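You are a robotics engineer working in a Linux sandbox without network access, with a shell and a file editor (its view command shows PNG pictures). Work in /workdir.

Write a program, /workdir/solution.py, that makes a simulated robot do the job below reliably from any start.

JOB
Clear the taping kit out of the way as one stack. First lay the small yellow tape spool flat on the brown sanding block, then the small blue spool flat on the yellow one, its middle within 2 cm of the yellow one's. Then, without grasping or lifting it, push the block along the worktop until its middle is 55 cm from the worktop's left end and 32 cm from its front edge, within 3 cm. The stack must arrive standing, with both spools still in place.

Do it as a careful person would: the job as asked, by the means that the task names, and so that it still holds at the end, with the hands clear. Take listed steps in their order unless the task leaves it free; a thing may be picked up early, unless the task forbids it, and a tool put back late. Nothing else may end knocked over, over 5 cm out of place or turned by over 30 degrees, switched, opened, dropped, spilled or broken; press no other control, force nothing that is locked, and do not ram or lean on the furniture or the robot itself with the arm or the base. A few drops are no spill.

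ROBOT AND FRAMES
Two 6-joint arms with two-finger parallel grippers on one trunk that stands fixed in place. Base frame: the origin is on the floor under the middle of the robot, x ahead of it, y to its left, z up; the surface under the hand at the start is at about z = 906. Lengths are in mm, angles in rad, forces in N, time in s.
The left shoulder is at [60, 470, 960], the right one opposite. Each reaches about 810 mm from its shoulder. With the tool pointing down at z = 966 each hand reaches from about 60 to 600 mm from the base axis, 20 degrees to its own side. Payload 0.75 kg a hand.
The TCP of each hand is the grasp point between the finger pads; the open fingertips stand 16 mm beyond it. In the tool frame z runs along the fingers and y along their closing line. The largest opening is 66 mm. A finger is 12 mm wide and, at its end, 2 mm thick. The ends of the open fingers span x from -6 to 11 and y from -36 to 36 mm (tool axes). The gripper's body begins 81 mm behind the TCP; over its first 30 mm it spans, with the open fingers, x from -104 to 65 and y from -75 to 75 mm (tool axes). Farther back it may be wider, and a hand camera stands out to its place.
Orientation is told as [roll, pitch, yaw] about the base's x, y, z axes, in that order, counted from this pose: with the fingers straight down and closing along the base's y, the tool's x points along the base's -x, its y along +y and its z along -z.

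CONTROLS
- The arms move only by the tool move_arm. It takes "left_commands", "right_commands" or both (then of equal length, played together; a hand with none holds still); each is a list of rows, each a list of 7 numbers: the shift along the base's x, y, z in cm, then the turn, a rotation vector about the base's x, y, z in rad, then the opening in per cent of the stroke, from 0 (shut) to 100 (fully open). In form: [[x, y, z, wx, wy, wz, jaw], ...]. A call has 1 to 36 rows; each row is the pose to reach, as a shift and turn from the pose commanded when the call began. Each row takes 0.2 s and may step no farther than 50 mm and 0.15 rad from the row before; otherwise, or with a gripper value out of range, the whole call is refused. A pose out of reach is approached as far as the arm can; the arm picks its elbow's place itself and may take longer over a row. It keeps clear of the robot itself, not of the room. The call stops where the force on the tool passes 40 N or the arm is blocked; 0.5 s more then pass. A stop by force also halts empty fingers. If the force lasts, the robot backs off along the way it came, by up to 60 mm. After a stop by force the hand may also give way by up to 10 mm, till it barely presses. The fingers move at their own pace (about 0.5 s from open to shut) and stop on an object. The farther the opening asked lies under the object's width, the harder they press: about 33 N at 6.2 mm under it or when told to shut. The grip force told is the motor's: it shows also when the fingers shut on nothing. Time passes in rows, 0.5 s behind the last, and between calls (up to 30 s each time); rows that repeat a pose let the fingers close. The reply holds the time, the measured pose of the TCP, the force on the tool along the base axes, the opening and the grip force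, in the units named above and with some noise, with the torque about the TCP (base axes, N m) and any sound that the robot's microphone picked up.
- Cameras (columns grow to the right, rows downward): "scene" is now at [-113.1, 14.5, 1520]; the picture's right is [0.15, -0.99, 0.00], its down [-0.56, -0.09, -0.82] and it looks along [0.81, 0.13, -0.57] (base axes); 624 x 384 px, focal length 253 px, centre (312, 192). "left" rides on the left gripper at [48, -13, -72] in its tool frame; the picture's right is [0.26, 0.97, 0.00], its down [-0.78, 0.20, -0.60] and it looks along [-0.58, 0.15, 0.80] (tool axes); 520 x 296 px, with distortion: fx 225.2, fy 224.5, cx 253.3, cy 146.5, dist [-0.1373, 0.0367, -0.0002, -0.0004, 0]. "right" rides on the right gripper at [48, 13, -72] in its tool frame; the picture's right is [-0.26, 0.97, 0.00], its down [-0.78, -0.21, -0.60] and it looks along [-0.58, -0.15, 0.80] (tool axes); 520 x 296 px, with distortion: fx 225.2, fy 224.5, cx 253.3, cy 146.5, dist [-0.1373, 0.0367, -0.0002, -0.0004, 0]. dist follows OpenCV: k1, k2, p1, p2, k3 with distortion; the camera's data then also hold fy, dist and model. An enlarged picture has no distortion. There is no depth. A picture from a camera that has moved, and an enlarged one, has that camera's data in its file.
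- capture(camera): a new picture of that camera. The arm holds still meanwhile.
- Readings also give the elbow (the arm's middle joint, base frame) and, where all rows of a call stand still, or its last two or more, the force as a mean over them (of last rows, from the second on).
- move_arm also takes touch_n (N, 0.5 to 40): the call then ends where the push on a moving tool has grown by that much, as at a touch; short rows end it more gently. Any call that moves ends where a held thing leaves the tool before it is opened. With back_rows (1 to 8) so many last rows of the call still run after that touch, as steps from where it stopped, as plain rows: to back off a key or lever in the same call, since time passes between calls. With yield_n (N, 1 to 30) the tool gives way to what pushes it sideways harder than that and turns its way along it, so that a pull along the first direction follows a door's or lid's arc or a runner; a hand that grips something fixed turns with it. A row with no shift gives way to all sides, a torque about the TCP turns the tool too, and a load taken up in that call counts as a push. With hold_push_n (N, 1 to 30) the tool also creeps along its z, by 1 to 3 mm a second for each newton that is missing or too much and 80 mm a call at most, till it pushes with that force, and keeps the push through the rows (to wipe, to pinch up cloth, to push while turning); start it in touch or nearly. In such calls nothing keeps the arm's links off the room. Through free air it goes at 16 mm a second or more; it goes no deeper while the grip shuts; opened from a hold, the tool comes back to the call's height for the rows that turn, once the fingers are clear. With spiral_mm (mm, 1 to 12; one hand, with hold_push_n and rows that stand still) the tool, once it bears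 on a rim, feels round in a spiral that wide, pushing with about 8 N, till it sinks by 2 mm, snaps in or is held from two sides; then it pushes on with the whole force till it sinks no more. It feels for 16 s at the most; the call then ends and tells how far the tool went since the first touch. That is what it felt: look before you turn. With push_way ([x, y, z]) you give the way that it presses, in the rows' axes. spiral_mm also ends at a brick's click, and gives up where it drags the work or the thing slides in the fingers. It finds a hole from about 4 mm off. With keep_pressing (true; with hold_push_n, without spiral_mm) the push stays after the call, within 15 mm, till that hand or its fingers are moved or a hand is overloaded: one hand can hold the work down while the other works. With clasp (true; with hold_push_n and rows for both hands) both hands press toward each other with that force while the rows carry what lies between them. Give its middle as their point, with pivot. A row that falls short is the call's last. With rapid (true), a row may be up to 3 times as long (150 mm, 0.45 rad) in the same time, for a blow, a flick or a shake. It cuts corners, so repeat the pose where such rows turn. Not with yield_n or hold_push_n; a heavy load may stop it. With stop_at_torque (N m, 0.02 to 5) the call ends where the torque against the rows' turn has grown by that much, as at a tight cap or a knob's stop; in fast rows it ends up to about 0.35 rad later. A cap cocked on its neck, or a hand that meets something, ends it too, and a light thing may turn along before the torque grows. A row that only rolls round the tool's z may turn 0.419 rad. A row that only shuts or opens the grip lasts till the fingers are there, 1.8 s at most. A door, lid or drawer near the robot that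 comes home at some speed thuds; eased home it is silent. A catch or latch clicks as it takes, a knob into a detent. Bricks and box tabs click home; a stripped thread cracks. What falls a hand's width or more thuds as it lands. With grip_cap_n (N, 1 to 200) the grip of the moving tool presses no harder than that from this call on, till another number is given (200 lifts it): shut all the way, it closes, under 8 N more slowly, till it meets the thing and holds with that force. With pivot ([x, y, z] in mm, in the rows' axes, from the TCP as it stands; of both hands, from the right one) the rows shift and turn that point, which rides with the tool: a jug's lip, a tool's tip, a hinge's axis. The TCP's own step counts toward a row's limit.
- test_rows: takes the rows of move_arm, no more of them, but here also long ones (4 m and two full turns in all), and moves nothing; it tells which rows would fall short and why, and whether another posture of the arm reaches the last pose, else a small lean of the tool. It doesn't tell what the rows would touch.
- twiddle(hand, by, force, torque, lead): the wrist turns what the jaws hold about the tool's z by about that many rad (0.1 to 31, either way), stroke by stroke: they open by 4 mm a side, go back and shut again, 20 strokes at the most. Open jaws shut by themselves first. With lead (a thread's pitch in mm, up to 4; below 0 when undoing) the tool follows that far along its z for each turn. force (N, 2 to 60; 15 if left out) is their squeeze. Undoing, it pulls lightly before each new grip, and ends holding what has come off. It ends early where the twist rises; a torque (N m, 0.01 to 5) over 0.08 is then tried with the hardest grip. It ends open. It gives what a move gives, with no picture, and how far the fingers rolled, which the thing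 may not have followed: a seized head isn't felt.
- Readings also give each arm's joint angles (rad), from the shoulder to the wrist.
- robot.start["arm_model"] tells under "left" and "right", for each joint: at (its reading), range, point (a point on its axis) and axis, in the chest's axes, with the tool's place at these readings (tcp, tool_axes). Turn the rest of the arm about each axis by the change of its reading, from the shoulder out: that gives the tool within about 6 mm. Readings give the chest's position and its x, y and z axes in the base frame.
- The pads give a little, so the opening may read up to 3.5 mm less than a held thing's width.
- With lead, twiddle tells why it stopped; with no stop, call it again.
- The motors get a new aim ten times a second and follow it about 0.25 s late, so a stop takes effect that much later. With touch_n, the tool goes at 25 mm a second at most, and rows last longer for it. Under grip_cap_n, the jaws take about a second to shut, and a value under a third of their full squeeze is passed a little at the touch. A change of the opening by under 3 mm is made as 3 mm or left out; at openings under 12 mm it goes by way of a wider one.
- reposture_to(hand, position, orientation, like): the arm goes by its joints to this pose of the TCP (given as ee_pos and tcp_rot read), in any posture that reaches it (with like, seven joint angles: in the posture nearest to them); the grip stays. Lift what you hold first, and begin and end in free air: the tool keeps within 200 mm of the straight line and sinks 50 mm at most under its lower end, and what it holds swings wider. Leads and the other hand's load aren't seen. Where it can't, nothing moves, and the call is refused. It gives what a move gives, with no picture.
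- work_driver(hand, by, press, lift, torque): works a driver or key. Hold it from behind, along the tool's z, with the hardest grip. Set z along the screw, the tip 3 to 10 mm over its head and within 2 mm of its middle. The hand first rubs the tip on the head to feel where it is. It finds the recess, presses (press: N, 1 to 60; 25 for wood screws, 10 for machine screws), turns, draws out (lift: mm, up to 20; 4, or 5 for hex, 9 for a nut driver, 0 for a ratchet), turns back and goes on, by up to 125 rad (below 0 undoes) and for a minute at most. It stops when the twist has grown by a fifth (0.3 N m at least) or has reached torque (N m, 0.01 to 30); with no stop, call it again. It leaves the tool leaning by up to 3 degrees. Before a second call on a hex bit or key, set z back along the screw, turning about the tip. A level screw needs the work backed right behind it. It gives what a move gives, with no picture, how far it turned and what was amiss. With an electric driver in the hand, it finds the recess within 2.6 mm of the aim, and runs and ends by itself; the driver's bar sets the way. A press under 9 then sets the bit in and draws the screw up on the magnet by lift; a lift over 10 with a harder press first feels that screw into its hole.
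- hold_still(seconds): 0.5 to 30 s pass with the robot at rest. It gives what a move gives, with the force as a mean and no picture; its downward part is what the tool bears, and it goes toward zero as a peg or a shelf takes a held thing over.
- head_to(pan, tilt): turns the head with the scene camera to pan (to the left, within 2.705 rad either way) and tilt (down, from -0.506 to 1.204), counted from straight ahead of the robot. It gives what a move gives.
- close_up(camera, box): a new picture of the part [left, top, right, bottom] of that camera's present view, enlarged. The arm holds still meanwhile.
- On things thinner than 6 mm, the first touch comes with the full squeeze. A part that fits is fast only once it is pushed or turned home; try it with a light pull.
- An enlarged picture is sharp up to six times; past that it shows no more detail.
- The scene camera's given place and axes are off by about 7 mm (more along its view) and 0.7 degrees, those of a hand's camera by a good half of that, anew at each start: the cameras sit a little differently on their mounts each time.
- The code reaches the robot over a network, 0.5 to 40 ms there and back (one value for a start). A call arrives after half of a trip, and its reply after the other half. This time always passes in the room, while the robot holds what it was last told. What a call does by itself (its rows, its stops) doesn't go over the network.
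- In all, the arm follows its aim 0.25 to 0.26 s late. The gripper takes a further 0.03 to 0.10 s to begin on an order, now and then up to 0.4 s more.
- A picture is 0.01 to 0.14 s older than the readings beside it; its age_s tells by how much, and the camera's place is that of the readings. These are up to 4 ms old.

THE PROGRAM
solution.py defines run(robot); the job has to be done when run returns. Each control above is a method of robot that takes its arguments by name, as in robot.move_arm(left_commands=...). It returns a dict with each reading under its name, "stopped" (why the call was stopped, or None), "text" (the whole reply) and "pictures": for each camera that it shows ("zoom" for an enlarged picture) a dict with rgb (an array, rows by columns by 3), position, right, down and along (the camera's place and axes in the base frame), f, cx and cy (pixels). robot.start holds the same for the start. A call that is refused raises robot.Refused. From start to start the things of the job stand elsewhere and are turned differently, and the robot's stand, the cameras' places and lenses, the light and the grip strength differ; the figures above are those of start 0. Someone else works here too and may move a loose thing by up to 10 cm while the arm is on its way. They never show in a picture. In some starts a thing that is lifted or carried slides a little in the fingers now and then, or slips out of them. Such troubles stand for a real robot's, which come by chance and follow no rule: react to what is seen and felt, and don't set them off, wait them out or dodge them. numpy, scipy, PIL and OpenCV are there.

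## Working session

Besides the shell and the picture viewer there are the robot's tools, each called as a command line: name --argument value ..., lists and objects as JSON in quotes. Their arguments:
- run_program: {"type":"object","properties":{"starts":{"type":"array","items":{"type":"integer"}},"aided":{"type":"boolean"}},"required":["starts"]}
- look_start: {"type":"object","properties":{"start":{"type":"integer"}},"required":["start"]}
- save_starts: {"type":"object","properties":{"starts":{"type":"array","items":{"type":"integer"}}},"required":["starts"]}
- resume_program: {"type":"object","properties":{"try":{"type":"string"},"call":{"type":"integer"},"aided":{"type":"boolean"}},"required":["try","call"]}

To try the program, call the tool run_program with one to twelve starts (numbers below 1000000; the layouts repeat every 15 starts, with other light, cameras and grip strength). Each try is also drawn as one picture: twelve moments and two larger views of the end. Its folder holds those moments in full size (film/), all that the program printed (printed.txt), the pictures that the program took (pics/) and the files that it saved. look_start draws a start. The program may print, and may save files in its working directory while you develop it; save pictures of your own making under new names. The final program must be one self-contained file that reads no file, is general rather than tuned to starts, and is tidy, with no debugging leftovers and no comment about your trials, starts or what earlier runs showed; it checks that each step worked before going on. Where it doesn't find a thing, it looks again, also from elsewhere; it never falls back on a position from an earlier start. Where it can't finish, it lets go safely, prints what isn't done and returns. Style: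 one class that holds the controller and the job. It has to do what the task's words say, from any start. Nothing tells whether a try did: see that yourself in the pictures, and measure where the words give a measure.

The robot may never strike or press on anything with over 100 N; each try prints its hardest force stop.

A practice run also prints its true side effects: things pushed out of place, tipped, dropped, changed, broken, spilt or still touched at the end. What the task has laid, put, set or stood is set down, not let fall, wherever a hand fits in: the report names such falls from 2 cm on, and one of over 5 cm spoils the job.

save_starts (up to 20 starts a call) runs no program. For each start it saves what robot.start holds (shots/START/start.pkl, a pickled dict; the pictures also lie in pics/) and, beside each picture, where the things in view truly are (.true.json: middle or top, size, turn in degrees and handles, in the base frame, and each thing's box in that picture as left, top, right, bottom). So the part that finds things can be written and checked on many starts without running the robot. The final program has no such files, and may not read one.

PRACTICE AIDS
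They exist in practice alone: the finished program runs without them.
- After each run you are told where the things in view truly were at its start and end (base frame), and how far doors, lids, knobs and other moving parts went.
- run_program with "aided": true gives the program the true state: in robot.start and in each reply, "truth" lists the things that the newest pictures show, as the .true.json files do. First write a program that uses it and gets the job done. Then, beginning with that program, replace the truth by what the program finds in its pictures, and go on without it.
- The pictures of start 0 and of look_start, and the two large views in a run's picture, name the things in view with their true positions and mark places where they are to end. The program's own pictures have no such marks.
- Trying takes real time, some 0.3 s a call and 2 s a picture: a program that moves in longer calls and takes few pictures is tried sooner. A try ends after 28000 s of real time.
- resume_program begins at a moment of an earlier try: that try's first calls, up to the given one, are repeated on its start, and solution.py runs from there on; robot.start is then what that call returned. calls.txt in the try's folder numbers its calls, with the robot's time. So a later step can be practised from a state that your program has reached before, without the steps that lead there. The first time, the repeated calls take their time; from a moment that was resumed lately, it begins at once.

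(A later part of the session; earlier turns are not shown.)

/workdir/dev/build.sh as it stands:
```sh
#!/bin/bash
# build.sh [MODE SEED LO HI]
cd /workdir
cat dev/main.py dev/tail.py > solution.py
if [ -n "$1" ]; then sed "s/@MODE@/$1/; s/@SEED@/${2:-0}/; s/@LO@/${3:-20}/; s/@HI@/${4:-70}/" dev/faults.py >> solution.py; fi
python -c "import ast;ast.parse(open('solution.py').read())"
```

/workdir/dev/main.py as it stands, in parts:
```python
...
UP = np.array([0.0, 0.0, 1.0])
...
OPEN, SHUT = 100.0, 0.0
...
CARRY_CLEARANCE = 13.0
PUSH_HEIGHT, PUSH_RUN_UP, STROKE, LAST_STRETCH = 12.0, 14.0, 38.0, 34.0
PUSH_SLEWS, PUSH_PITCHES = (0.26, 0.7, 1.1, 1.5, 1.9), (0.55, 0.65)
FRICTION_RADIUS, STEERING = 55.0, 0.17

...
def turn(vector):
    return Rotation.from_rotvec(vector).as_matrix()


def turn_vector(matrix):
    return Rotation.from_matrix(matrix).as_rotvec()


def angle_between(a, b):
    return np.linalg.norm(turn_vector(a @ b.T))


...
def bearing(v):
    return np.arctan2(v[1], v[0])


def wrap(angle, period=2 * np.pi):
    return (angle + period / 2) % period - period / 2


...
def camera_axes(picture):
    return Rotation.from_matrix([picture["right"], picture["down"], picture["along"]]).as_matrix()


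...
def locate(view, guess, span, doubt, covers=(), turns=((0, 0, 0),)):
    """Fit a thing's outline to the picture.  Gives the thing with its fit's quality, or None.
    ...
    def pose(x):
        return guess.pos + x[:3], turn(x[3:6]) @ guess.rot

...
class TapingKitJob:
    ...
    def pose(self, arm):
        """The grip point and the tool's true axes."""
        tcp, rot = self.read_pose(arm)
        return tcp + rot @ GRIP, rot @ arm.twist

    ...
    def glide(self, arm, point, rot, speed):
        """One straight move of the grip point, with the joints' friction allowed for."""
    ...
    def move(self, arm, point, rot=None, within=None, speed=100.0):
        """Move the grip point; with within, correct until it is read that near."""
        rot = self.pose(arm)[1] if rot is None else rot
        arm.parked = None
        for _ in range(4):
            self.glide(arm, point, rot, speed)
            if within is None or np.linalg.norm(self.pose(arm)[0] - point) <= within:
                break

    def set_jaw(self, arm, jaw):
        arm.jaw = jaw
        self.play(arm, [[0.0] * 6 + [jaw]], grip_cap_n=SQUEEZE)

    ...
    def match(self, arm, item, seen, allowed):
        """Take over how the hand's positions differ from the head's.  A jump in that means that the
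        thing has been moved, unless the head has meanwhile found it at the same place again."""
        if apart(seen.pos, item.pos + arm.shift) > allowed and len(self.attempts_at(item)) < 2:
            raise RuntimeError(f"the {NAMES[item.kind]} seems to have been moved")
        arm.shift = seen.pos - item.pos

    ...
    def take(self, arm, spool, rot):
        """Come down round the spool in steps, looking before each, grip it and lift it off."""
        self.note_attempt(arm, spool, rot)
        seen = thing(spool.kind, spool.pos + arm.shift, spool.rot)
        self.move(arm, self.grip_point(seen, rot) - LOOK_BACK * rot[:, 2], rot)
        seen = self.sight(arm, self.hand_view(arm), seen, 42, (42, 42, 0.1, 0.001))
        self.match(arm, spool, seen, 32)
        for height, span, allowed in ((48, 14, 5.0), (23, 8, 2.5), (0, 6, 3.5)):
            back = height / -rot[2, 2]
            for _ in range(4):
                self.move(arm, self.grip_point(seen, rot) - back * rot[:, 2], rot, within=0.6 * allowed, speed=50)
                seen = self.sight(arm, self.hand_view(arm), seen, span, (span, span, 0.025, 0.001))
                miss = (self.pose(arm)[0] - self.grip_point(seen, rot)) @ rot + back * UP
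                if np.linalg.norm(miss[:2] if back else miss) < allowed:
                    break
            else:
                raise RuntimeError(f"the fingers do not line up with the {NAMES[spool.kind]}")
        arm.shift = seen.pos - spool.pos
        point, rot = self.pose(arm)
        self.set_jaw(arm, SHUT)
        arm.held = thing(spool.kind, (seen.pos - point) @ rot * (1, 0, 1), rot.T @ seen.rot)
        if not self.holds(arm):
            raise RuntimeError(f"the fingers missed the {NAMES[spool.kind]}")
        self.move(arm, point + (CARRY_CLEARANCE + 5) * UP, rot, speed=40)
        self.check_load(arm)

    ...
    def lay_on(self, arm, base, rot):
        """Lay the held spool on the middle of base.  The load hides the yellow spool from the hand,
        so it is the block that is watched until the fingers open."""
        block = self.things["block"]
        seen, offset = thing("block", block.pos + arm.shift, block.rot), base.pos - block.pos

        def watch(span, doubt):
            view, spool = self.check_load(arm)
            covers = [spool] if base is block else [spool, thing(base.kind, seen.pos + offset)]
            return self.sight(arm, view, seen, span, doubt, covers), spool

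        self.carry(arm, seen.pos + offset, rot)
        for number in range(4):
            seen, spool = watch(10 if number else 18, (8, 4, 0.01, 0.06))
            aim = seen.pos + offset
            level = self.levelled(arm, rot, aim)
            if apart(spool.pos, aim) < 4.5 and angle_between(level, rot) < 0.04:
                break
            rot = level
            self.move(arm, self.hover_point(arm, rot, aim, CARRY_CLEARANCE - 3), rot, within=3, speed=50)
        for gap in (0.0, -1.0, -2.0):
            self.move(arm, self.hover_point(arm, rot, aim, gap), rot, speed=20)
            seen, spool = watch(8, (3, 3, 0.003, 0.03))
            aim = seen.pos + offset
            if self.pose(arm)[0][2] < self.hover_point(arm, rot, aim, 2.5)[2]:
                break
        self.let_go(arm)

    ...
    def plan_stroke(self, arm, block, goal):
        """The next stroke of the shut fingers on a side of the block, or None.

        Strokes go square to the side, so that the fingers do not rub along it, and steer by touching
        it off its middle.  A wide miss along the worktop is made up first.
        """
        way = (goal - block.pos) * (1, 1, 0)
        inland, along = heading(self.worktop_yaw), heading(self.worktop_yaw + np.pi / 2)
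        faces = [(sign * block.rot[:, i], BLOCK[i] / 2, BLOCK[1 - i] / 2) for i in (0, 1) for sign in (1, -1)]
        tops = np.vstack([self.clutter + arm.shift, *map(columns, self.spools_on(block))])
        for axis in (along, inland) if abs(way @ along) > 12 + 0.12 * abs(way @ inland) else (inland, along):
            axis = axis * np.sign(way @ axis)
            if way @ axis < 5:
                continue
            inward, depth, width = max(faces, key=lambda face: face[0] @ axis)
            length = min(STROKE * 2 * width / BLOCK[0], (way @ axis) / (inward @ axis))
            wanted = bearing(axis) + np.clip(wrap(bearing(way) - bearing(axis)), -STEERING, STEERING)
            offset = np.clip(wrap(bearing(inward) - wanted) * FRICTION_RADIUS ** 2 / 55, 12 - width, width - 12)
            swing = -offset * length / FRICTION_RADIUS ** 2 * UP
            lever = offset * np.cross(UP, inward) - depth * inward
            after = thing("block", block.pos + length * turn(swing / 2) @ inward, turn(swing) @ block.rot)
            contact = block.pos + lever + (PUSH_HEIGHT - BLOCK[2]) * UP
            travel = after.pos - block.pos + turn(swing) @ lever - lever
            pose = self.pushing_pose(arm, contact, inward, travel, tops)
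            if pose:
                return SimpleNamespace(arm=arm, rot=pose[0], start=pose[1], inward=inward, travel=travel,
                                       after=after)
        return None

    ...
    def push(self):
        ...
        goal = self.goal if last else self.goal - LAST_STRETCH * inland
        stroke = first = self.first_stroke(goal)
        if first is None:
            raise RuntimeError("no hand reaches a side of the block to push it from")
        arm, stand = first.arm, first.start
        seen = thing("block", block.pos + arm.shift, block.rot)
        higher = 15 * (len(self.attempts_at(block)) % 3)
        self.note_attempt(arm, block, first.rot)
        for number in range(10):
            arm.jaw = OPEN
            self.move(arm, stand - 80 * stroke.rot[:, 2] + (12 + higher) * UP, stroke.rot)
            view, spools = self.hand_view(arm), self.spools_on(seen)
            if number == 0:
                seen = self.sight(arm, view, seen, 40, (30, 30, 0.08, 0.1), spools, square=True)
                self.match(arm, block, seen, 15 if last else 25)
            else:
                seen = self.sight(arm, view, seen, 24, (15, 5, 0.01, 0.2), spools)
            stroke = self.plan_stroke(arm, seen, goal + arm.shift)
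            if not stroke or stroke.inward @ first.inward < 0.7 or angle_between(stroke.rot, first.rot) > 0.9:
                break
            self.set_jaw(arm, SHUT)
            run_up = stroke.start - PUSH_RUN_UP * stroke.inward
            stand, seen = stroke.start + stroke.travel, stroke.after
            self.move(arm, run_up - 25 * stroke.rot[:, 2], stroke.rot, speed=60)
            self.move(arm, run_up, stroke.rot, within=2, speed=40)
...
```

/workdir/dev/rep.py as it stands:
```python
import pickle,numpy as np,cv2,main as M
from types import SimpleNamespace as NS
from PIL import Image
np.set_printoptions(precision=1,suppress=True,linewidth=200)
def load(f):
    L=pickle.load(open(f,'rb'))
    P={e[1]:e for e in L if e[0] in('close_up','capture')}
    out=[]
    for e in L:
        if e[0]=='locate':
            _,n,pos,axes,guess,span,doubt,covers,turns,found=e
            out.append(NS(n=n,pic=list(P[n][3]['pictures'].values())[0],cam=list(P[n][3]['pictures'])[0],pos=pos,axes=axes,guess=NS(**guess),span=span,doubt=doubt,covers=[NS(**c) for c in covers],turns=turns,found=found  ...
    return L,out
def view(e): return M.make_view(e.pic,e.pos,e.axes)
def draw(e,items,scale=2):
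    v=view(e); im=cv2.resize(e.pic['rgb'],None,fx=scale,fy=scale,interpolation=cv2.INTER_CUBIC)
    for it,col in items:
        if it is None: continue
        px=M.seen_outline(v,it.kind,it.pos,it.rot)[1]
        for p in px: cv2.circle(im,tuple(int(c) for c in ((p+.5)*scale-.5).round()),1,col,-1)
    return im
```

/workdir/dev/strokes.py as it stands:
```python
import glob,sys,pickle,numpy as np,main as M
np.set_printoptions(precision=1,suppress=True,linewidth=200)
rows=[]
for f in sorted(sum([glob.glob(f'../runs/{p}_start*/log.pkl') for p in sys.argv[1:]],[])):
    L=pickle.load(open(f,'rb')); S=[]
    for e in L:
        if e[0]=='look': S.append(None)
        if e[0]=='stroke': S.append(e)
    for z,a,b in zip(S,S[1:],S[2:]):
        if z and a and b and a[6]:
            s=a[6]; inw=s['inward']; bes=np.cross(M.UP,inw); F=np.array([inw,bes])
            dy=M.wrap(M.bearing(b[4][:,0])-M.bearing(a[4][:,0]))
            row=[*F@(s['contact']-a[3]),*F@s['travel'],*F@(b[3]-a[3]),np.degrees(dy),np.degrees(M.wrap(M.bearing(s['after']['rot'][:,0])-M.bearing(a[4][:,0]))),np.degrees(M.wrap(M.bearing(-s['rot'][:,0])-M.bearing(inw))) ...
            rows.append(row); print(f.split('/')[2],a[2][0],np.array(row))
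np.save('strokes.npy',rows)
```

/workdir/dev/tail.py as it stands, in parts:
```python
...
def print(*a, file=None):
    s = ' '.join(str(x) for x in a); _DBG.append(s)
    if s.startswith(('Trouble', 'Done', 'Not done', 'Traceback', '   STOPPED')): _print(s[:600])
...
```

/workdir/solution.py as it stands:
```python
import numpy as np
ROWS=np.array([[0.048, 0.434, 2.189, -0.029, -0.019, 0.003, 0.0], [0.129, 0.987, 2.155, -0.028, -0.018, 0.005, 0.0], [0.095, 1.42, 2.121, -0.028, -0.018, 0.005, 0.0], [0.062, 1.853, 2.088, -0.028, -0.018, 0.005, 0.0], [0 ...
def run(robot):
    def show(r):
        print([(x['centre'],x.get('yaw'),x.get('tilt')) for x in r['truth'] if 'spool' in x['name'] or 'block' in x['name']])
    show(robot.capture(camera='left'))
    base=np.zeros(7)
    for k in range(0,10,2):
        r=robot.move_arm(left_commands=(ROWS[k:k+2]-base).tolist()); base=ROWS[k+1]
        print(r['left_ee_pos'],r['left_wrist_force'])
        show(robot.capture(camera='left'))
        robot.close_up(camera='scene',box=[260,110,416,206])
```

```bash
cd /workdir/dev && cat > toff.py <<'E'
"""true minus read pose of the grip point at each sighting of the block in a push"""
import glob,sys
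from rep import *
from scipy.spatial.transform import Rotation as Ro
for f in sorted(sum([glob.glob(f'../runs/{p}*/log.pkl') for p in sys.argv[1:]],[])):
    L,E=load(f); rd={}; cur=L[0][3]; tr={}; t=None
    for e in L:
        if e[0] in('move_arm','capture','close_up','head_to'):
            if 'left_ee_pos' in e[3]: cur=e[3]
            rd[e[1]]=cur
    print(f.split('/')[2])
    for e in E:
        if e.guess.kind=='block' and e.cam in('left','right') and e.span in (40,24) and e.found and e.truth:
            b=[x for x in e.truth if 'block' in x['name']]
            if not b: continue
            b=b[0]; v=view(e); n=M.locate(v,e.found,8,(30,30,0.08,0.1),e.covers)
            if not n: continue
            yaw=M.bearing(n.rot[:,0]); ty=np.radians(b['yaw']); ty=yaw+M.wrap(ty-yaw,np.pi/2)
            R=M.turn(ty*M.UP)@n.rot.T; top=np.array(b['centre'],float); top[2]=936
            cam=top+R@(v.pos-n.pos); axes=v.axes@R.T
            r=rd[e.n]; rot=Ro.from_euler('xyz',r[e.cam+'_tcp_rot']).as_matrix()@M.TOOL_DOWN
            ca=M.camera_axes(e.pic); dR=axes.T@ca
            grip=np.array(r[e.cam+'_ee_pos'])+rot@M.GRIP
            tg=cam+dR@(grip-e.pic['position'])
            print(' ',e.n,e.cam[0],grip.round(),'off',tg-grip,'rot',np.degrees(M.turn_vector(dR)),'q',np.degrees(np.array(r[e.cam+'_joint angles'])[M.JOINTS]).round())
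E
python toff.py 016_start44 016_start49 016_start45 016_start42
```

```text
016_start42
  96 l [410.  70. 995.] off [-6.4 -1.4 -1.7] rot [ 0.5  0.6 -0.7] q [ 60.  36.  52. -30.  93.  85.]
  103 l [ 409.   91. 1007.] off [-5.9 -1.8 -0.8] rot [ 0.4  1.5 -0.9] q [ 59.  29.  63. -31.  87.  88.]
  110 l [ 377.  176. 1002.] off [-7.4  3.3  2.6] rot [-0.4  0.5 -0.3] q [ 50.  -1. 106. -21.  52.  43.]
  117 l [ 420.  172. 1001.] off [-7.2  3.8  2.4] rot [-0.6  0.2 -0.6] q [ 47.   4. 100. -21.  50.  39.]
  124 l [425. 171. 999.] off [-7.5  2.   0.4] rot [-0.3  0.8 -0.4] q [ 50.   9.  94. -29.  60.  63.]
  131 l [426. 176. 997.] off [-8.   3.3  1.8] rot [-0.4  0.7 -0.4] q [ 48.   8.  96. -27.  57.  56.]
  138 l [ 458.  182. 1001.] off [-7.6  3.7  0.8] rot [-0.6  0.4 -0.8] q [ 45.  10.  92. -27.  56.  53.]
016_start44
  90 l [366.  53. 995.] off [ -1.4 -10.5   8.5] rot [-5.3  0.9 -1.9] q [ 63.  54.  19. -29. 120. 101.]
  104 l [ 369.   62. 1006.] off [-4.  -5.5 -2. ] rot [-3.3  1.6 -2.2] q [ 65.  52.  23. -35. 120. 102.]
  111 l [ 365.   78. 1016.] off [-6.6 -3.  -7.6] rot [-2.7  1.6 -2.3] q [ 64.  41.  40. -33. 112. 107.]
  118 l [385.  95. 994.] off [-6.9 -2.9 -7.2] rot [-2.7  2.1 -2.3] q [ 59.  54.  21. -32. 126. 115.]
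  125 l [329. 212. 998.] off [-9.6 -0.2 -1. ] rot [-3.2  1.2 -0.7] q [ 54. -14. 122. -26.  46.  47.]
  132 l [372. 200. 999.] off [-7.9 -0.3  0.6] rot [-3.7  0.9 -0.1] q [ 49.  -6. 113. -21.  47.  36.]
  139 l [378. 195. 997.] off [-10.2  -1.6  -3.3] rot [-3.2  1.2 -0.1] q [ 53.   1. 105. -30.  59.  63.]
  146 l [381. 205. 996.] off [-9.8 -1.4 -2.9] rot [-3.4  0.9 -0. ] q [ 51.  -1. 108. -28.  56.  56.]
  153 l [ 413.  210. 1002.] off [-8.6 -0.9 -1.8] rot [-3.4  0.8 -0.5] q [ 47.   1. 104. -28.  55.  53.]
016_start45
  90 l [403.  67. 999.] off [  5.1 -11.6   9.2] rot [ 3.3 -4.1 -2.3] q [ 61.  30.  62. -30.  83.  90.]
  97 l [415.  85. 995.] off [  8.  -10.    6.3] rot [ 4.2 -3.5 -1. ] q [ 57.  42.  41. -27. 104. 105.]
  105 l [416. 111. 997.] off [ 7.5 -9.5  6.4] rot [ 4.2 -3.8 -2. ] q [ 56.  34.  55. -26.  97. 102.]
  112 l [428. 125. 997.] off [ 4.5 -6.8  5.5] rot [ 3.9 -3.6 -1.9] q [ 52.  45.  35. -25. 114. 117.]
  119 l [376. 236. 992.] off [ 2.1 -8.1  4.5] rot [ 3.3 -4.3 -3.7] q [ 42.  -7. 114. -13.  50.  30.]
  126 l [417. 222. 997.] off [ 1.8 -9.9  4. ] rot [ 3.6 -4.1 -2.8] q [ 37.  -2. 107.  -8.  47.  25.]
  133 l [ 446.  233. 1000.] off [ 3.  -9.6  6. ] rot [ 3.9 -4.  -3.1] q [ 38.   3. 101. -19.  53.  51.]
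  140 l [453. 259. 996.] off [ 2.2 -9.9  5. ] rot [ 4.4 -3.9 -3.1] q [ 33.   1. 104. -13.  49.  36.]
  147 l [454. 247. 996.] off [ 0.7 -8.7  4.3] rot [ 4.1 -4.2 -3.3] q [ 33.   2. 103. -10.  49.  30.]
  154 l [490. 250. 999.] off [ 1.3 -9.5  4. ] rot [ 4.1 -3.9 -2.7] q [30.  7. 96. -8. 50. 25.]
016_start49
  68 l [ 454.   60. 1001.] off [12.4 12.  -5.5] rot [1.2 3.6 1.8] q [ 58.  47.  33. -34.  98.  78.]
  76 l [ 445.   74. 1000.] off [16.2 14.6 -9.5] rot [2.  3.7 3. ] q [ 59.  35.  57. -39.  84.  88.]
  83 l [ 451.  102. 1005.] off [12.3 13.4 -6.8] rot [0.8 2.6 2.4] q [ 55.  28.  65. -33.  79.  82.]
  169 l [423. 204. 997.] off [10.6  6.1 -7.4] rot [0.5 2.6 2.4] q [ 43.   0. 107. -20.  45.  33.]
  176 l [ 461.  195. 1008.] off [10.5  5.8 -7.4] rot [0.2 2.9 1.5] q [ 39.   5.  99. -14.  44.  24.]
  184 l [ 467.  204. 1007.] off [11.1  7.8 -7.5] rot [0.4 2.8 2.5] q [ 40.   6.  97. -21.  48.  39.]
  191 l [ 469.  201. 1003.] off [10.5  6.8 -7.3] rot [0.3 2.6 2.4] q [ 39.   7.  97. -18.  47.  32.]
  198 l [ 502.  201. 1006.] off [10.7  6.8 -7.6] rot [-0.   2.9  1.4] q [ 36.  11.  91. -16.  47.  28.]
```

```bash
cd /workdir/dev && python strokes.py 016 >/dev/null; python - <<'E'
import numpy as np
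np.set_printoptions(precision=1,suppress=True,linewidth=200)
R=np.load('strokes.npy')
for name,m in(('long',R[:,0]>-40),('end',R[:,0]<=-40)):
    r=R[m]; r=r[np.argsort(r[:,1])]
    print(name,'depth offset | travel | moved | turn pred slew'); print(r)
    x=-r[:,1]*r[:,4]; y=np.radians(r[:,6]); A=np.c_[x,r[:,4]*np.sign(r[:,8])]
    c=np.linalg.lstsq(A,y,rcond=None)[0]; print('FR',np.sqrt(1/c[0]),'bias offset',c[1]/c[0],'resid deg',np.degrees(y-A@c).std())
E
```

```text
long depth offset | travel | moved | turn pred slew
[[-31.  -14.9   6.3  -0.8   6.3   0.2   3.9   1.7 -14.9]
 [-31.  -14.6  41.   -1.9  33.2   6.7  20.5  10.5 -14.9]
 [-31.  -11.   39.7  -1.5  37.2   4.2  19.3   7.9 -14.9]
 [-31.  -10.2  20.7  -1.4  18.3  -1.2  10.    3.8 -14.9]
 [-31.  -10.   17.   -1.2  18.2   0.2   4.    3.1 -14.9]
 [-31.   -9.9  39.4  -1.4  35.8   4.6  18.8   7.1 -14.9]
 [-31.   -9.5  39.3  -1.4  37.5   5.7  21.3   6.9 -14.9]
 [-31.   -7.5  28.5  -1.2  26.9   4.7  14.    4.   14.9]
 [-31.   -7.3  31.5  -1.1  31.5   3.3  14.7   4.3 -14.9]
 [-31.   -6.4  33.6  -1.   31.9   2.5  15.9   4.  -14.9]
 [-31.   -5.7  38.5  -0.8  38.9   4.2  13.9   4.1 -14.9]
 [-31.   -2.6  38.1  -0.4  38.9  -1.9   2.8   1.9  14.9]
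 [-31.   -2.3  38.1  -0.3  39.4   5.2  10.7   1.6 -14.9]
 [-31.   -1.2  30.8  -0.2  31.3  -0.6  -1.2   0.7 -14.9]
 [-31.    0.   16.2   0.   16.7  -0.6  -1.5  -0.  -14.9]
 [-31.    0.9  38.    0.1  41.5  -3.2  -3.   -0.6 -14.9]
 [-31.    2.4  33.5   0.4  35.1   0.3  -1.5  -1.5 -14.9]
 [-31.    2.8  34.9   0.4  34.7  -3.8 -12.5  -1.8 -14.9]
 [-31.    3.   30.    0.5  34.9  -2.1  -3.   -1.7 -14.9]
 [-31.    3.6  33.8   0.6  33.2  -2.8 -10.6  -2.3 -14.9]
 [-31.    4.6  38.3   0.7  38.   -1.9  -4.8  -3.3 -14.9]
 [-31.    4.9  38.3   0.7  36.1   2.5  -7.2  -3.5 -14.9]
 [-31.    5.8  33.5   0.9  35.4   0.7  -4.2  -3.6 -14.9]
 [-31.    5.8  38.5   0.9  39.3  -0.6  -3.5  -4.2 -14.9]
 [-31.    5.9  38.5   0.9  39.2  -5.6 -17.5  -4.3 -14.9]
 [-31.    6.1  10.    0.5  12.8  -1.   -3.5  -1.1 -14.9]
 [-31.    7.2  33.3   1.1  29.4  -3.5 -16.3  -4.4  14.9]
 [-31.    7.5  10.3   0.6  11.3  -1.   -4.9  -1.4 -14.9]
 [-31.    7.8  38.9   1.1  39.8  -5.4 -19.5  -5.6 -14.9]
 [-31.    9.2  33.8   1.4  31.5  -3.7 -16.6  -5.7 -14.9]
 [-31.   10.7  25.    1.6  26.9  -0.8  -4.8  -4.8 -14.9]
 [-31.   12.   40.1   1.7  34.1  -3.8 -18.4  -8.7  14.9]
 [-31.   13.2  40.5   1.8  38.8  -4.3  -9.   -9.5 -14.9]
 [-31.   14.5   6.3   0.8   6.   -2.1  -3.7  -1.6 -14.9]
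 [-31.   16.7  11.3   1.4   9.5  -1.5  -4.5  -3.3 -14.9]]
FR 35.56779555371167 bias offset -0.8897031143566815 resid deg 4.671903910926166
end depth offset | travel | moved | turn pred slew
[[-55.   -9.5  22.2  -2.9  25.5   0.1   2.6   3.8  14.9]
 [-55.   -9.3  22.1  -2.9  23.1   1.4   2.7   3.8  14.9]
 [-55.   -9.3  22.1  -2.9  22.6   1.6   2.5   3.8  14.9]
 [-55.   -9.2  22.1  -2.9  20.7   1.3   3.8   3.7  63. ]
 [-55.   -7.   21.8  -2.2  23.2   0.4   1.7   2.8  14.9]
 [-55.   -6.9  21.8  -2.2  24.9   0.8   2.3   2.8  14.9]
 [-55.   -5.5  21.7  -1.7  22.8  -0.3   3.1   2.2  40.1]
 [-55.   -2.5  21.5  -0.8  21.3  -1.4  -0.4   1.   40.1]
 [-55.    2.5  21.5   0.8  21.6  -0.8  -1.9  -1.  -14.9]
 [-55.    3.9  21.5   1.2  26.6  -1.4  -1.6  -1.6 -14.9]
 [-55.    4.2  21.6   1.3  20.4   0.   -1.7  -1.7 -63. ]
 [-55.    4.9  21.6   1.5  21.1  -0.3  -1.   -2.  -40.1]
 [-55.    5.6  21.7   1.8  23.2  -1.6  -2.5  -2.3 -63. ]
 [-55.    5.7  21.7   1.8  24.   -0.4  -0.5  -2.3 -40.1]
 [-55.    7.6  21.9   2.4  24.   -0.1  -2.   -3.1 -40.1]
 [-55.    9.2  22.1   2.9  21.2  -1.5  -3.7  -3.7 -63. ]
 [-55.    9.2  22.1   2.9  19.1  -7.1  -7.   -3.8 -40.1]
 [-55.    9.3  22.1   2.9  21.1  -0.5  -1.8  -3.8 -63. ]
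 [-55.    9.3  22.1   2.9  24.   -1.1  -4.6  -3.8 -40.1]
 [-55.    9.3  22.1   2.9  20.5  -2.1  -1.9  -3.8 -63. ]
 [-55.    9.4  22.1   2.9  22.   -2.5  -5.3  -3.8 -85.9]]
FR 55.52658358797885 bias offset -1.0760487411165387 resid deg 1.3073549580492156
```

```bash
cd /workdir/dev && python - <<'E'
import glob,re,numpy as np
out=[]
for f in sorted(glob.glob('../runs/01[0-6]_start*/debug.txt')):
    last=None;k=0
    for l in open(f):
        m=re.match(r'\s+glide (\d+) (\w+) to \[(.*?)\] len (\d+) err \[(.*?)\]',l)
        if m:
            k=k+1 if m[3]==last else 0; last=m[3]
            if k: out.append((round(float(np.linalg.norm(np.array(m[5].split(),float))),1),k,f.split('/')[2],m[1]))
out.sort(); print(len(out),out[-14:])
E
```

```text
184 [(4.2, 1, '016_start47', '21'), (4.3, 1, '010_start13', '47'), (4.4, 2, '011_start20', '117'), (4.4, 3, '011_start20', '118'), (4.7, 2, '013_start42', '43'), (4.8, 2, '012_start32', '19'), (5.0, 2, '010_start13', '48'), (6.0, 1, '012_start41', '99'), (6.7, 1, '013_start42', '42'), (10.6, 3, '016_start44', '96'), (10.7, 1, '016_start44', '94'), (10.8, 2, '016_start44', '95'), (12.0, 1, '012_start41', '112'), (14.1, 2, '012_start41', '113')]
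```

```bash
cd /workdir/dev && grep -B3 -A4 -E "glide (99|112) " ../runs/012_start41/debug.txt | cut -c1-200; echo; grep -B4 -A4 -E "glide 42 " ../runs/013_start42/debug.txt | cut -c1-200
```

```text
     glide 98 left to [697.4 314.6 937.6] len 15 err [ 0.3  0.  -8.5] rot 1.0 F 18 open 52.2
      truth 99 [('thread', [696.0, 314.0, 933.0], 1, ''), ('sandin', [500.0, 150.0, 921.0], 0, -90.0), ('thread', [401.0, 173.0, 913.0], 0, '')]
   STOPPED 99 stopped in row 3 (left hand): the force on the tool passed its limit at 40 N (the readings are from after the stop); the commanded pose is now the measured one
     glide 99 left to [697.4 314.6 937.6] len 8 err [0.9 0.6 5.9] rot 0.6 F 16 open 52.2
Trouble: the left arm stopped: stopped in row 3 (left hand): the force on the tool passed its limit at 40 N (the readings are from after the stop); the commanded pose is now the measured one.
> put_aside call 99 t 99.6 left
      truth 100 [('thread', [694.0, 314.0, 921.0], 0, ''), ('sandin', [500.0, 150.0, 921.0], 0, -90.0), ('thread', [401.0, 173.0, 913.0], 0, '')]
      truth 101 [('thread', [693.0, 315.0, 930.0], 0, ''), ('sandin', [500.0, 150.0, 921.0], 0, -90.0), ('thread', [401.0, 173.0, 913.0], 0, '')]
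--
      truth 111 [('thread', [695.0, 315.0, 939.0], 2, ''), ('sandin', [500.0, 150.0, 921.0], 0, -90.0), ('thread', [401.0, 173.0, 913.0], 0, '')]
     glide 111 left to [697.2 314.6 942.6] len 7 err [ 0.2  1.3 11.5] rot 0.7 F 8 open 52.2
      truth 112 [('thread', [694.0, 312.0, 916.0], 0, ''), ('sandin', [500.0, 150.0, 921.0], 0, -90.0), ('thread', [401.0, 173.0, 913.0], 0, '')]
     glide 112 left to [697.2 314.6 942.6] len 12 err [ -1.5  -0.6 -11.9] rot 0.9 F 7 open 52.2
      truth 113 [('thread', [697.0, 312.0, 941.0], 2, ''), ('sandin', [500.0, 150.0, 921.0], 0, -90.0), ('thread', [401.0, 173.0, 913.0], 0, '')]
     glide 113 left to [697.2 314.6 942.6] len 12 err [ 2.7 -0.7 13.8] rot 1.2 F 17 open 52.2
      truth 114 [('thread', [694.0, 312.0, 926.0], 1, ''), ('sandin', [500.0, 150.0, 921.0], 0, -90.0), ('thread', [401.0, 173.0, 913.0], 0, '')]
     glide 114 left to [697.2 314.6 942.6] len 14 err [-0.9 -1.4 -1.1] rot 0.5 F 38 open 52.2

   locate yellow pic38 span 42: [360.9 -30.4 916.9] d [ 1.4 -2.9 -3.6] tilt [-0.  -2.1] yaw 9.5 q 0.96
     glide 39 left to [353.2 -21.1 961.9] len 56 err [ 0.6 -0.3 -1.1] rot 0.3 F 25 open 66.0
   locate yellow pic40 span 14: [359.4 -33.7 918.4] d [-1.5  0.1  0.3] tilt [-0.3  0.3] yaw 9.5 q 0.98
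     glide 41 left to [355.5 -27.5 937.1] len 25 err [0.5 0.1 2.7] rot 0.3 F 9 open 66.0
     glide 42 left to [355.5 -27.5 937.1] len 3 err [-0.8  1.7 -6.4] rot 0.4 F 24 open 66.0
     glide 43 left to [355.5 -27.5 937.1] len 7 err [-0.4 -1.5  4.4] rot 0.3 F 9 open 66.0
     glide 44 left to [355.5 -27.5 937.1] len 5 err [1.9 0.7 0.8] rot 0.3 F 18 open 66.0
   locate yellow pic45 span 8: [358.6 -32.9 918.6] d [-0.6  0.7  0.3] tilt [-0.3  0.2] yaw 9.5 q 1.00
     glide 46 left to [354.9 -26.7 937.4] len 3 err [ 0.  -1.9 -0. ] rot 0.3 F 28 open 66.0
```

```bash
cd /workdir/dev && cp main.py main_016.py && python - <<'E'
s=open('main.py').read()
def rep(a,b):
    global s
    assert s.count(a)==1,(s.count(a),a)
    s=s.replace(a,b)
rep("""PUSH_HEIGHT, PUSH_RUN_UP, STROKE, LAST_STRETCH = 12.0, 14.0, 38.0, 34.0""","""PUSH_HEIGHT, PUSH_RUN_UP, STROKE, LAST_STRETCH = 14.0, 14.0, 38.0, 34.0""")
rep("FRICTION_RADIUS, STEERING = 55.0, 0.17","FRICTION_RADIUS, STEERING_ANGLE, STEERING_LENGTH = 19.0, 0.45, 60.0")
rep("""        for _ in range(4):
            self.glide(arm, point, rot, speed)
            if within is None or np.linalg.norm(self.pose(arm)[0] - point) <= within:
                break
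""","""        for number in range(4):
            self.glide(arm, point, rot, speed)
            miss = np.linalg.norm(self.pose(arm)[0] - point)
            if within is None or miss <= within:
                break
            if number and miss > within + 6:
                raise RuntimeError(f"the {arm.name} hand stays {miss:.0f} mm off its aim")
""")
rep("""        for axis in (along, inland) if abs(way @ along) > 12 + 0.12 * abs(way @ inland) else (inland, along):
""","""        for axis in (along, inland) if abs(way @ along) > 12 + 0.3 * abs(way @ inland) else (inland, along):
""")
rep("""            wanted = bearing(axis) + np.clip(wrap(bearing(way) - bearing(axis)), -STEERING, STEERING)
            offset = np.clip(wrap(bearing(inward) - wanted) * FRICTION_RADIUS ** 2 / 55, 12 - width, width - 12)
            swing = -offset * length / FRICTION_RADIUS ** 2 * UP
""","""            steer = np.arctan2(way @ np.cross(UP, axis), max(way @ axis, STEERING_LENGTH))
            askew = wrap(bearing(inward) - bearing(axis)) - np.clip(steer, -STEERING_ANGLE, STEERING_ANGLE)
            resistance = depth ** 2 + FRICTION_RADIUS ** 2
            offset = np.clip(askew * resistance / STEERING_LENGTH, 20 - width, width - 20)
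            swing = -offset * length / resistance * UP
""")
rep("""        for number in range(10):
            arm.jaw = OPEN""","""        for number in range(12):
            arm.jaw = OPEN""")
rep("""(15, 5, 0.01, 0.2), spools)""","""(15, 10, 0.03, 0.2), spools)""")
rep("""                break
            self.set_jaw(arm, SHUT)
            run_up""","""                break
            if angle_between(stroke.rot, self.pose(arm)[1]) > (0.2 if number else 0.05):
                stand = stroke.start
                continue
            self.set_jaw(arm, SHUT)
            run_up""")
open('main.py','w').write(s)
E
./build.sh goal 1
```

```text
(no output)
```

run_program --starts '[52,53,54,55,56,57,58,59,44,49]' --aided true

```text
start 52: the program ran to its end; ended at 192 s after 137 calls; force stops 0; side effects: none; picture: runs/018_start52/film.png
truly, at the start (base frame, mm): thread seal tape spool middle [299.0, -142.0, 913.0], turned 27.0 degrees; sanding block middle [400.0, -100.0, 921.0], turned -90.0 degrees; thread seal tape spool middle [297.0, 102.0, 913.0], turned 126.0 degrees; microfibre cloth middle [438.0, -511.0, 922.0], its own corners [[482.0, -439.0, 909.0], [520.0, -534.0, 913.0], [456.0, -631.0, 922.0], [428.0, -465.0, 931.0]], 43% lying open; far left unit top drawer middle [466.0, 141.0, 759.0], slid to 0.0 (shut 0.0, open 420.0); inner left unit top drawer middle [457.0, -535.0, 759.0], slid to 0.0 (shut 0.0, open 420.0)
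truly, at the end (base frame, mm): thread seal tape spool middle [497.0, -53.0, 943.0], turned 23.0 degrees; sanding block middle [497.0, -55.0, 921.0], turned -85.0 degrees; thread seal tape spool middle [498.0, -52.0, 958.0], turned 107.0 degrees; microfibre cloth middle [438.0, -511.0, 922.0], its own corners [[482.0, -439.0, 909.0], [520.0, -534.0, 913.0], [456.0, -631.0, 922.0], [428.0, -465.0, 931.0]], 43% lying open; inner left unit top drawer middle [457.0, -535.0, 759.0], slid to 0.0 (shut 0.0, open 420.0)
truly, parts that move: far left unit top drawer slides from 0 (shut) to 420 (open) mm: 0 at the start, 0 to 0 on the way, 0 at the end; inner left unit top drawer slides from 0 (shut) to 420 (open) mm: 0 at the start, 0 to 0 on the way, 0 at the end; far left unit second drawer slides from 0 (shut) to 420 (open) mm: 0 at the start, 0 to 0 on the way, 0 at the end
Trouble INJECTED goal [-49.  36.   0.]
Done: the stack stands 512 mm from the left end and 268 mm from the front.

start 53: the program ran to its end; ended at 266 s after 177 calls; force stops 0; side effects: none; picture: runs/018_start53/film.png
truly, at the start (base frame, mm): thread seal tape spool middle [470.0, -180.0, 913.0], turned -63.0 degrees; sanding block middle [450.0, 100.0, 921.0], turned -90.0 degrees; thread seal tape spool middle [377.0, 379.0, 913.0], turned -70.0 degrees; microfibre cloth middle [488.0, -311.0, 922.0], its own corners [[532.0, -239.0, 909.0], [570.0, -334.0, 913.0], [506.0, -431.0, 922.0], [478.0, -265.0, 931.0]], 43% lying open; far left unit top drawer middle [516.0, 341.0, 759.0], slid to 0.0 (shut 0.0, open 420.0)
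truly, at the end (base frame, mm): thread seal tape spool middle [590.0, 44.0, 943.0], turned -72.0 degrees; sanding block middle [588.0, 44.0, 921.0], turned -94.0 degrees; thread seal tape spool middle [589.0, 42.0, 958.0], turned -102.0 degrees; microfibre cloth middle [488.0, -311.0, 922.0], its own corners [[532.0, -239.0, 909.0], [570.0, -334.0, 913.0], [506.0, -431.0, 922.0], [478.0, -265.0, 931.0]], 43% lying open
truly, parts that move: far left unit top drawer slides from 0 (shut) to 420 (open) mm: 0 at the start, 0 to 0 on the way, 0 at the end; inner left unit top drawer slides from 0 (shut) to 420 (open) mm: 0 at the start, 0 to 0 on the way, 0 at the end; inner left unit second drawer slides from 0 (shut) to 420 (open) mm: 0 at the start, 0 to 0 on the way, 0 at the end; far left unit second drawer slides from 0 (shut) to 420 (open) mm: 0 at the start, 0 to 0 on the way, 0 at the end
Trouble INJECTED goal [-12. -58.   0.]
Done: the stack stands 614 mm from the left end and 309 mm from the front.

start 54: the program ran to its end; ended at 155 s after 118 calls; force stops 0; side effects: none; picture: runs/018_start54/film.png
truly, at the start (base frame, mm): thread seal tape spool middle [289.0, -435.0, 913.0], turned 37.0 degrees; sanding block middle [400.0, -200.0, 921.0], turned -90.0 degrees; thread seal tape spool middle [434.0, -29.0, 913.0], turned 78.0 degrees; microfibre cloth middle [438.0, -611.0, 922.0], its own corners [[482.0, -539.0, 909.0], [520.0, -634.0, 913.0], [456.0, -731.0, 922.0], [428.0, -565.0, 931.0]], 43% lying open
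truly, at the end (base frame, mm): thread seal tape spool middle [497.0, -237.0, 943.0], turned 61.0 degrees; sanding block middle [497.0, -232.0, 921.0], turned -101.0 degrees; thread seal tape spool middle [498.0, -240.0, 958.0], turned 62.0 degrees; microfibre cloth middle [438.0, -611.0, 922.0], its own corners [[482.0, -539.0, 909.0], [520.0, -634.0, 913.0], [456.0, -731.0, 922.0], [428.0, -565.0, 931.0]], 43% lying open
truly, parts that move: inner left unit top drawer slides from 0 (shut) to 420 (open) mm: 0 at the start, 0 to 0 on the way, 0 at the end; far left unit top drawer slides from 0 (shut) to 420 (open) mm: 0 at the start, 0 to 0 on the way, 0 at the end; far left unit second drawer slides from 0 (shut) to 420 (open) mm: 0 at the start, 0 to 0 on the way, 0 at the end
Trouble INJECTED goal [-52. -44.   0.]
Done: the stack stands 589 mm from the left end and 267 mm from the front.

start 55: the program ran to its end; ended at 224 s after 158 calls; force stops 0; side effects: none; picture: runs/018_start55/film.png
truly, at the start (base frame, mm): thread seal tape spool middle [461.0, -113.0, 913.0], turned -152.0 degrees; sanding block middle [400.0, 100.0, 921.0], turned -90.0 degrees; thread seal tape spool middle [281.0, 158.0, 913.0], turned -149.0 degrees; microfibre cloth middle [438.0, -311.0, 922.0], its own corners [[482.0, -239.0, 909.0], [520.0, -334.0, 913.0], [456.0, -431.0, 922.0], [428.0, -265.0, 931.0]], 43% lying open; far left unit top drawer middle [466.0, 341.0, 759.0], slid to 0.0 (shut 0.0, open 420.0)
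truly, at the end (base frame, mm): thread seal tape spool middle [501.0, 151.0, 943.0], turned -101.0 degrees; sanding block middle [500.0, 152.0, 921.0], turned -79.0 degrees; thread seal tape spool middle [501.0, 149.0, 958.0], turned -130.0 degrees; microfibre cloth middle [438.0, -311.0, 922.0], its own corners [[482.0, -239.0, 909.0], [520.0, -334.0, 913.0], [456.0, -431.0, 922.0], [428.0, -265.0, 931.0]], 43% lying open
truly, parts that move: far left unit top drawer slides from 0 (shut) to 420 (open) mm: 0 at the start, 0 to 0 on the way, 0 at the end; inner left unit top drawer slides from 0 (shut) to 420 (open) mm: 0 at the start, 0 to 0 on the way, 0 at the end; inner left unit second drawer slides from 0 (shut) to 420 (open) mm: 0 at the start, 0 to 0 on the way, 0 at the end; far left unit second drawer slides from 0 (shut) to 420 (open) mm: 0 at the start, 0 to 0 on the way, 0 at the end
Trouble INJECTED goal [-48.  51.   0.]
Done: the stack stands 504 mm from the left end and 273 mm from the front.

start 56: the program ran to its end; ended at 126 s after 95 calls; force stops 0; side effects: none; picture: runs/018_start56/film.png
truly, at the start (base frame, mm): thread seal tape spool middle [408.0, -74.0, 913.0], turned 17.0 degrees; sanding block middle [500.0, 150.0, 921.0], turned -90.0 degrees; thread seal tape spool middle [401.0, 173.0, 913.0], turned 157.0 degrees; microfibre cloth middle [538.0, -261.0, 922.0], its own corners [[582.0, -189.0, 909.0], [620.0, -284.0, 913.0], [556.0, -381.0, 922.0], [528.0, -215.0, 931.0]], 43% lying open
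truly, at the end (base frame, mm): thread seal tape spool middle [565.0, 155.0, 943.0], turned 41.0 degrees; sanding block middle [567.0, 154.0, 921.0], turned -83.0 degrees; thread seal tape spool middle [566.0, 157.0, 958.0], turned 162.0 degrees; microfibre cloth middle [538.0, -261.0, 922.0], its own corners [[582.0, -189.0, 909.0], [620.0, -284.0, 913.0], [556.0, -381.0, 922.0], [528.0, -215.0, 931.0]], 43% lying open
truly, parts that move: inner left unit top drawer slides from 0 (shut) to 420 (open) mm: 0 at the start, 0 to 0 on the way, 0 at the end; far left unit top drawer slides from 0 (shut) to 420 (open) mm: 0 at the start, 0 to 0 on the way, 0 at the end; far left unit second drawer slides from 0 (shut) to 420 (open) mm: 0 at the start, 0 to 0 on the way, 0 at the end
Trouble INJECTED goal [-80.  -1.   0.]
Done: the stack stands 554 mm from the left end and 238 mm from the front.

start 57: the program ran to its end; ended at 208 s after 144 calls; force stops 0; side effects: none; picture: runs/018_start57/film.png
truly, at the start (base frame, mm): thread seal tape spool middle [425.0, -99.0, 913.0], turned -98.0 degrees; sanding block middle [450.0, 150.0, 921.0], turned -90.0 degrees; thread seal tape spool middle [382.0, 338.0, 913.0], turned 154.0 degrees; microfibre cloth middle [488.0, -261.0, 922.0], its own corners [[532.0, -189.0, 909.0], [570.0, -284.0, 913.0], [506.0, -381.0, 922.0], [478.0, -215.0, 931.0]], 43% lying open; far left unit top drawer middle [516.0, 391.0, 759.0], slid to 0.0 (shut 0.0, open 420.0)
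truly, at the end (base frame, mm): thread seal tape spool middle [533.0, 203.0, 943.0], turned -42.0 degrees; sanding block middle [532.0, 206.0, 921.0], turned -67.0 degrees; thread seal tape spool middle [534.0, 201.0, 958.0], turned 160.0 degrees; microfibre cloth middle [488.0, -261.0, 922.0], its own corners [[532.0, -189.0, 909.0], [570.0, -284.0, 913.0], [506.0, -381.0, 922.0], [478.0, -215.0, 931.0]], 43% lying open
truly, parts that move: far left unit top drawer slides from 0 (shut) to 420 (open) mm: 0 at the start, 0 to 0 on the way, 0 at the end; inner left unit top drawer slides from 0 (shut) to 420 (open) mm: 0 at the start, 0 to 0 on the way, 0 at the end; inner left unit second drawer slides from 0 (shut) to 420 (open) mm: 0 at the start, 0 to 0 on the way, 0 at the end; far left unit second drawer slides from 0 (shut) to 420 (open) mm: 0 at the start, 0 to 0 on the way, 0 at the end
Trouble INJECTED goal [-64.  62.   0.]
Done: the stack stands 499 mm from the left end and 254 mm from the front.

start 58: the program ran to its end; ended at 266 s after 186 calls; force stops 0; side effects: none; picture: runs/018_start58/film.png
truly, at the start (base frame, mm): thread seal tape spool middle [496.0, -47.0, 913.0], turned -28.0 degrees; sanding block middle [450.0, 150.0, 921.0], turned -90.0 degrees; thread seal tape spool middle [465.0, 420.0, 913.0], turned -24.0 degrees; microfibre cloth middle [488.0, -261.0, 922.0], its own corners [[532.0, -189.0, 909.0], [570.0, -284.0, 913.0], [506.0, -381.0, 922.0], [478.0, -215.0, 931.0]], 43% lying open; far left unit top drawer middle [516.0, 391.0, 759.0], slid to 0.0 (shut 0.0, open 420.0)
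truly, at the end (base frame, mm): thread seal tape spool middle [570.0, 253.0, 943.0], turned 8.0 degrees; sanding block middle [572.0, 254.0, 921.0], turned -87.0 degrees; thread seal tape spool middle [570.0, 253.0, 958.0], turned -53.0 degrees; microfibre cloth middle [488.0, -261.0, 922.0], its own corners [[532.0, -189.0, 909.0], [570.0, -284.0, 913.0], [506.0, -381.0, 922.0], [478.0, -215.0, 931.0]], 43% lying open
truly, parts that move: far left unit top drawer slides from 0 (shut) to 420 (open) mm: 0 at the start, 0 to 0 on the way, 0 at the end; inner left unit top drawer slides from 0 (shut) to 420 (open) mm: 0 at the start, 0 to 0 on the way, 0 at the end; inner left unit second drawer slides from 0 (shut) to 420 (open) mm: 0 at the start, 0 to 0 on the way, 0 at the end; far left unit second drawer slides from 0 (shut) to 420 (open) mm: 0 at the start, 0 to 0 on the way, 0 at the end
Trouble INJECTED goal [-33.  89.   0.]
Done: the stack stands 452 mm from the left end and 293 mm from the front.

start 59: the program ran to its end; ended at 197 s after 147 calls; force stops 0; side effects: none; picture: runs/018_start59/film.png
truly, at the start (base frame, mm): thread seal tape spool middle [394.0, -106.0, 913.0], turned 142.0 degrees; sanding block middle [400.0, 150.0, 921.0], turned -90.0 degrees; thread seal tape spool middle [397.0, 431.0, 913.0], turned 35.0 degrees; microfibre cloth middle [438.0, -261.0, 922.0], its own corners [[482.0, -189.0, 909.0], [520.0, -284.0, 913.0], [456.0, -381.0, 922.0], [428.0, -215.0, 931.0]], 43% lying open; far left unit top drawer middle [466.0, 391.0, 759.0], slid to 0.0 (shut 0.0, open 420.0)
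truly, at the end (base frame, mm): thread seal tape spool middle [492.0, 178.0, 943.0], turned 170.0 degrees; sanding block middle [493.0, 179.0, 921.0], turned -90.0 degrees; thread seal tape spool middle [492.0, 178.0, 958.0], turned -6.0 degrees; microfibre cloth middle [438.0, -261.0, 922.0], its own corners [[482.0, -189.0, 909.0], [520.0, -284.0, 913.0], [456.0, -381.0, 922.0], [428.0, -215.0, 931.0]], 43% lying open; far left unit top drawer middle [466.0, 391.0, 759.0], slid to 0.0 (shut 0.0, open 420.0)
truly, parts that move: far left unit top drawer slides from 0 (shut) to 420 (open) mm: 0 at the start, 0 to 0 on the way, 0 at the end; inner left unit top drawer slides from 0 (shut) to 420 (open) mm: 0 at the start, 0 to 0 on the way, 0 at the end; inner left unit second drawer slides from 0 (shut) to 420 (open) mm: 0 at the start, 0 to 0 on the way, 0 at the end; far left unit second drawer slides from 0 (shut) to 420 (open) mm: 0 at the start, 0 to 0 on the way, 0 at the end
Trouble INJECTED goal [-59.  24.   0.]
Done: the stack stands 527 mm from the left end and 264 mm from the front.

start 44: the program ran to its end; ended at 202 s after 144 calls; force stops 0; side effects: none; picture: runs/018_start44/film.png
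truly, at the start (base frame, mm): thread seal tape spool middle [394.0, -106.0, 913.0], turned 142.0 degrees; sanding block middle [400.0, 150.0, 921.0], turned -90.0 degrees; thread seal tape spool middle [397.0, 431.0, 913.0], turned 35.0 degrees; microfibre cloth middle [438.0, -261.0, 922.0], its own corners [[482.0, -189.0, 909.0], [520.0, -284.0, 913.0], [456.0, -381.0, 922.0], [428.0, -215.0, 931.0]], 43% lying open; far left unit top drawer middle [466.0, 391.0, 759.0], slid to 0.0 (shut 0.0, open 420.0); inner left unit top drawer middle [457.0, -285.0, 759.0], slid to 0.0 (shut 0.0, open 420.0)
truly, at the end (base frame, mm): thread seal tape spool middle [506.0, 195.0, 943.0], turned 170.0 degrees; sanding block middle [508.0, 194.0, 921.0], turned -86.0 degrees; thread seal tape spool middle [507.0, 196.0, 958.0], turned 1.0 degrees; microfibre cloth middle [438.0, -261.0, 922.0], its own corners [[482.0, -189.0, 909.0], [520.0, -284.0, 913.0], [456.0, -381.0, 922.0], [428.0, -215.0, 931.0]], 43% lying open; far left unit top drawer middle [466.0, 391.0, 759.0], slid to 0.0 (shut 0.0, open 420.0)
truly, parts that move: far left unit top drawer slides from 0 (shut) to 420 (open) mm: 0 at the start, 0 to 0 on the way, 0 at the end; inner left unit top drawer slides from 0 (shut) to 420 (open) mm: 0 at the start, 0 to 0 on the way, 0 at the end; inner left unit second drawer slides from 0 (shut) to 420 (open) mm: 0 at the start, 0 to 0 on the way, 0 at the end; far left unit second drawer slides from 0 (shut) to 420 (open) mm: 0 at the start, 0 to 0 on the way, 0 at the end
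Trouble INJECTED goal [-44.  36.   0.]
Done: the stack stands 513 mm from the left end and 280 mm from the front.

start 49: the program ran to its end; ended at 183 s after 133 calls; force stops 0; side effects: none; picture: runs/018_start49/film.png
truly, at the start (base frame, mm): thread seal tape spool middle [466.0, 16.0, 913.0], turned -140.0 degrees; sanding block middle [500.0, 150.0, 921.0], turned -90.0 degrees; thread seal tape spool middle [477.0, 332.0, 913.0], turned -114.0 degrees; tool box left catch middle [642.0, -788.0, 1028.0], turned to 0.0 degrees (shut 0.0, open 100.0); microfibre cloth middle [538.0, -261.0, 922.0], its own corners [[582.0, -189.0, 909.0], [620.0, -284.0, 913.0], [556.0, -381.0, 922.0], [528.0, -215.0, 931.0]], 43% lying open
truly, at the end (base frame, mm): thread seal tape spool middle [605.0, 215.0, 943.0], turned -111.0 degrees; sanding block middle [606.0, 217.0, 921.0], turned -74.0 degrees; thread seal tape spool middle [606.0, 214.0, 958.0], turned -116.0 degrees; microfibre cloth middle [538.0, -261.0, 922.0], its own corners [[582.0, -189.0, 909.0], [620.0, -284.0, 913.0], [556.0, -381.0, 922.0], [528.0, -215.0, 931.0]], 43% lying open
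truly, parts that move: tool box left catch turns from 0 (shut) to 100 (open) degrees: 0 at the start, 0 to 0 on the way, 0 at the end; far left unit top drawer slides from 0 (shut) to 420 (open) mm: 0 at the start, 0 to 0 on the way, 0 at the end; inner left unit top drawer slides from 0 (shut) to 420 (open) mm: 0 at the start, 0 to 0 on the way, 0 at the end; far left unit second drawer slides from 0 (shut) to 420 (open) mm: 0 at the start, 0 to 0 on the way, 0 at the end
Trouble INJECTED goal [-43.  65.   0.]
Done: the stack stands 490 mm from the left end and 279 mm from the front.
```

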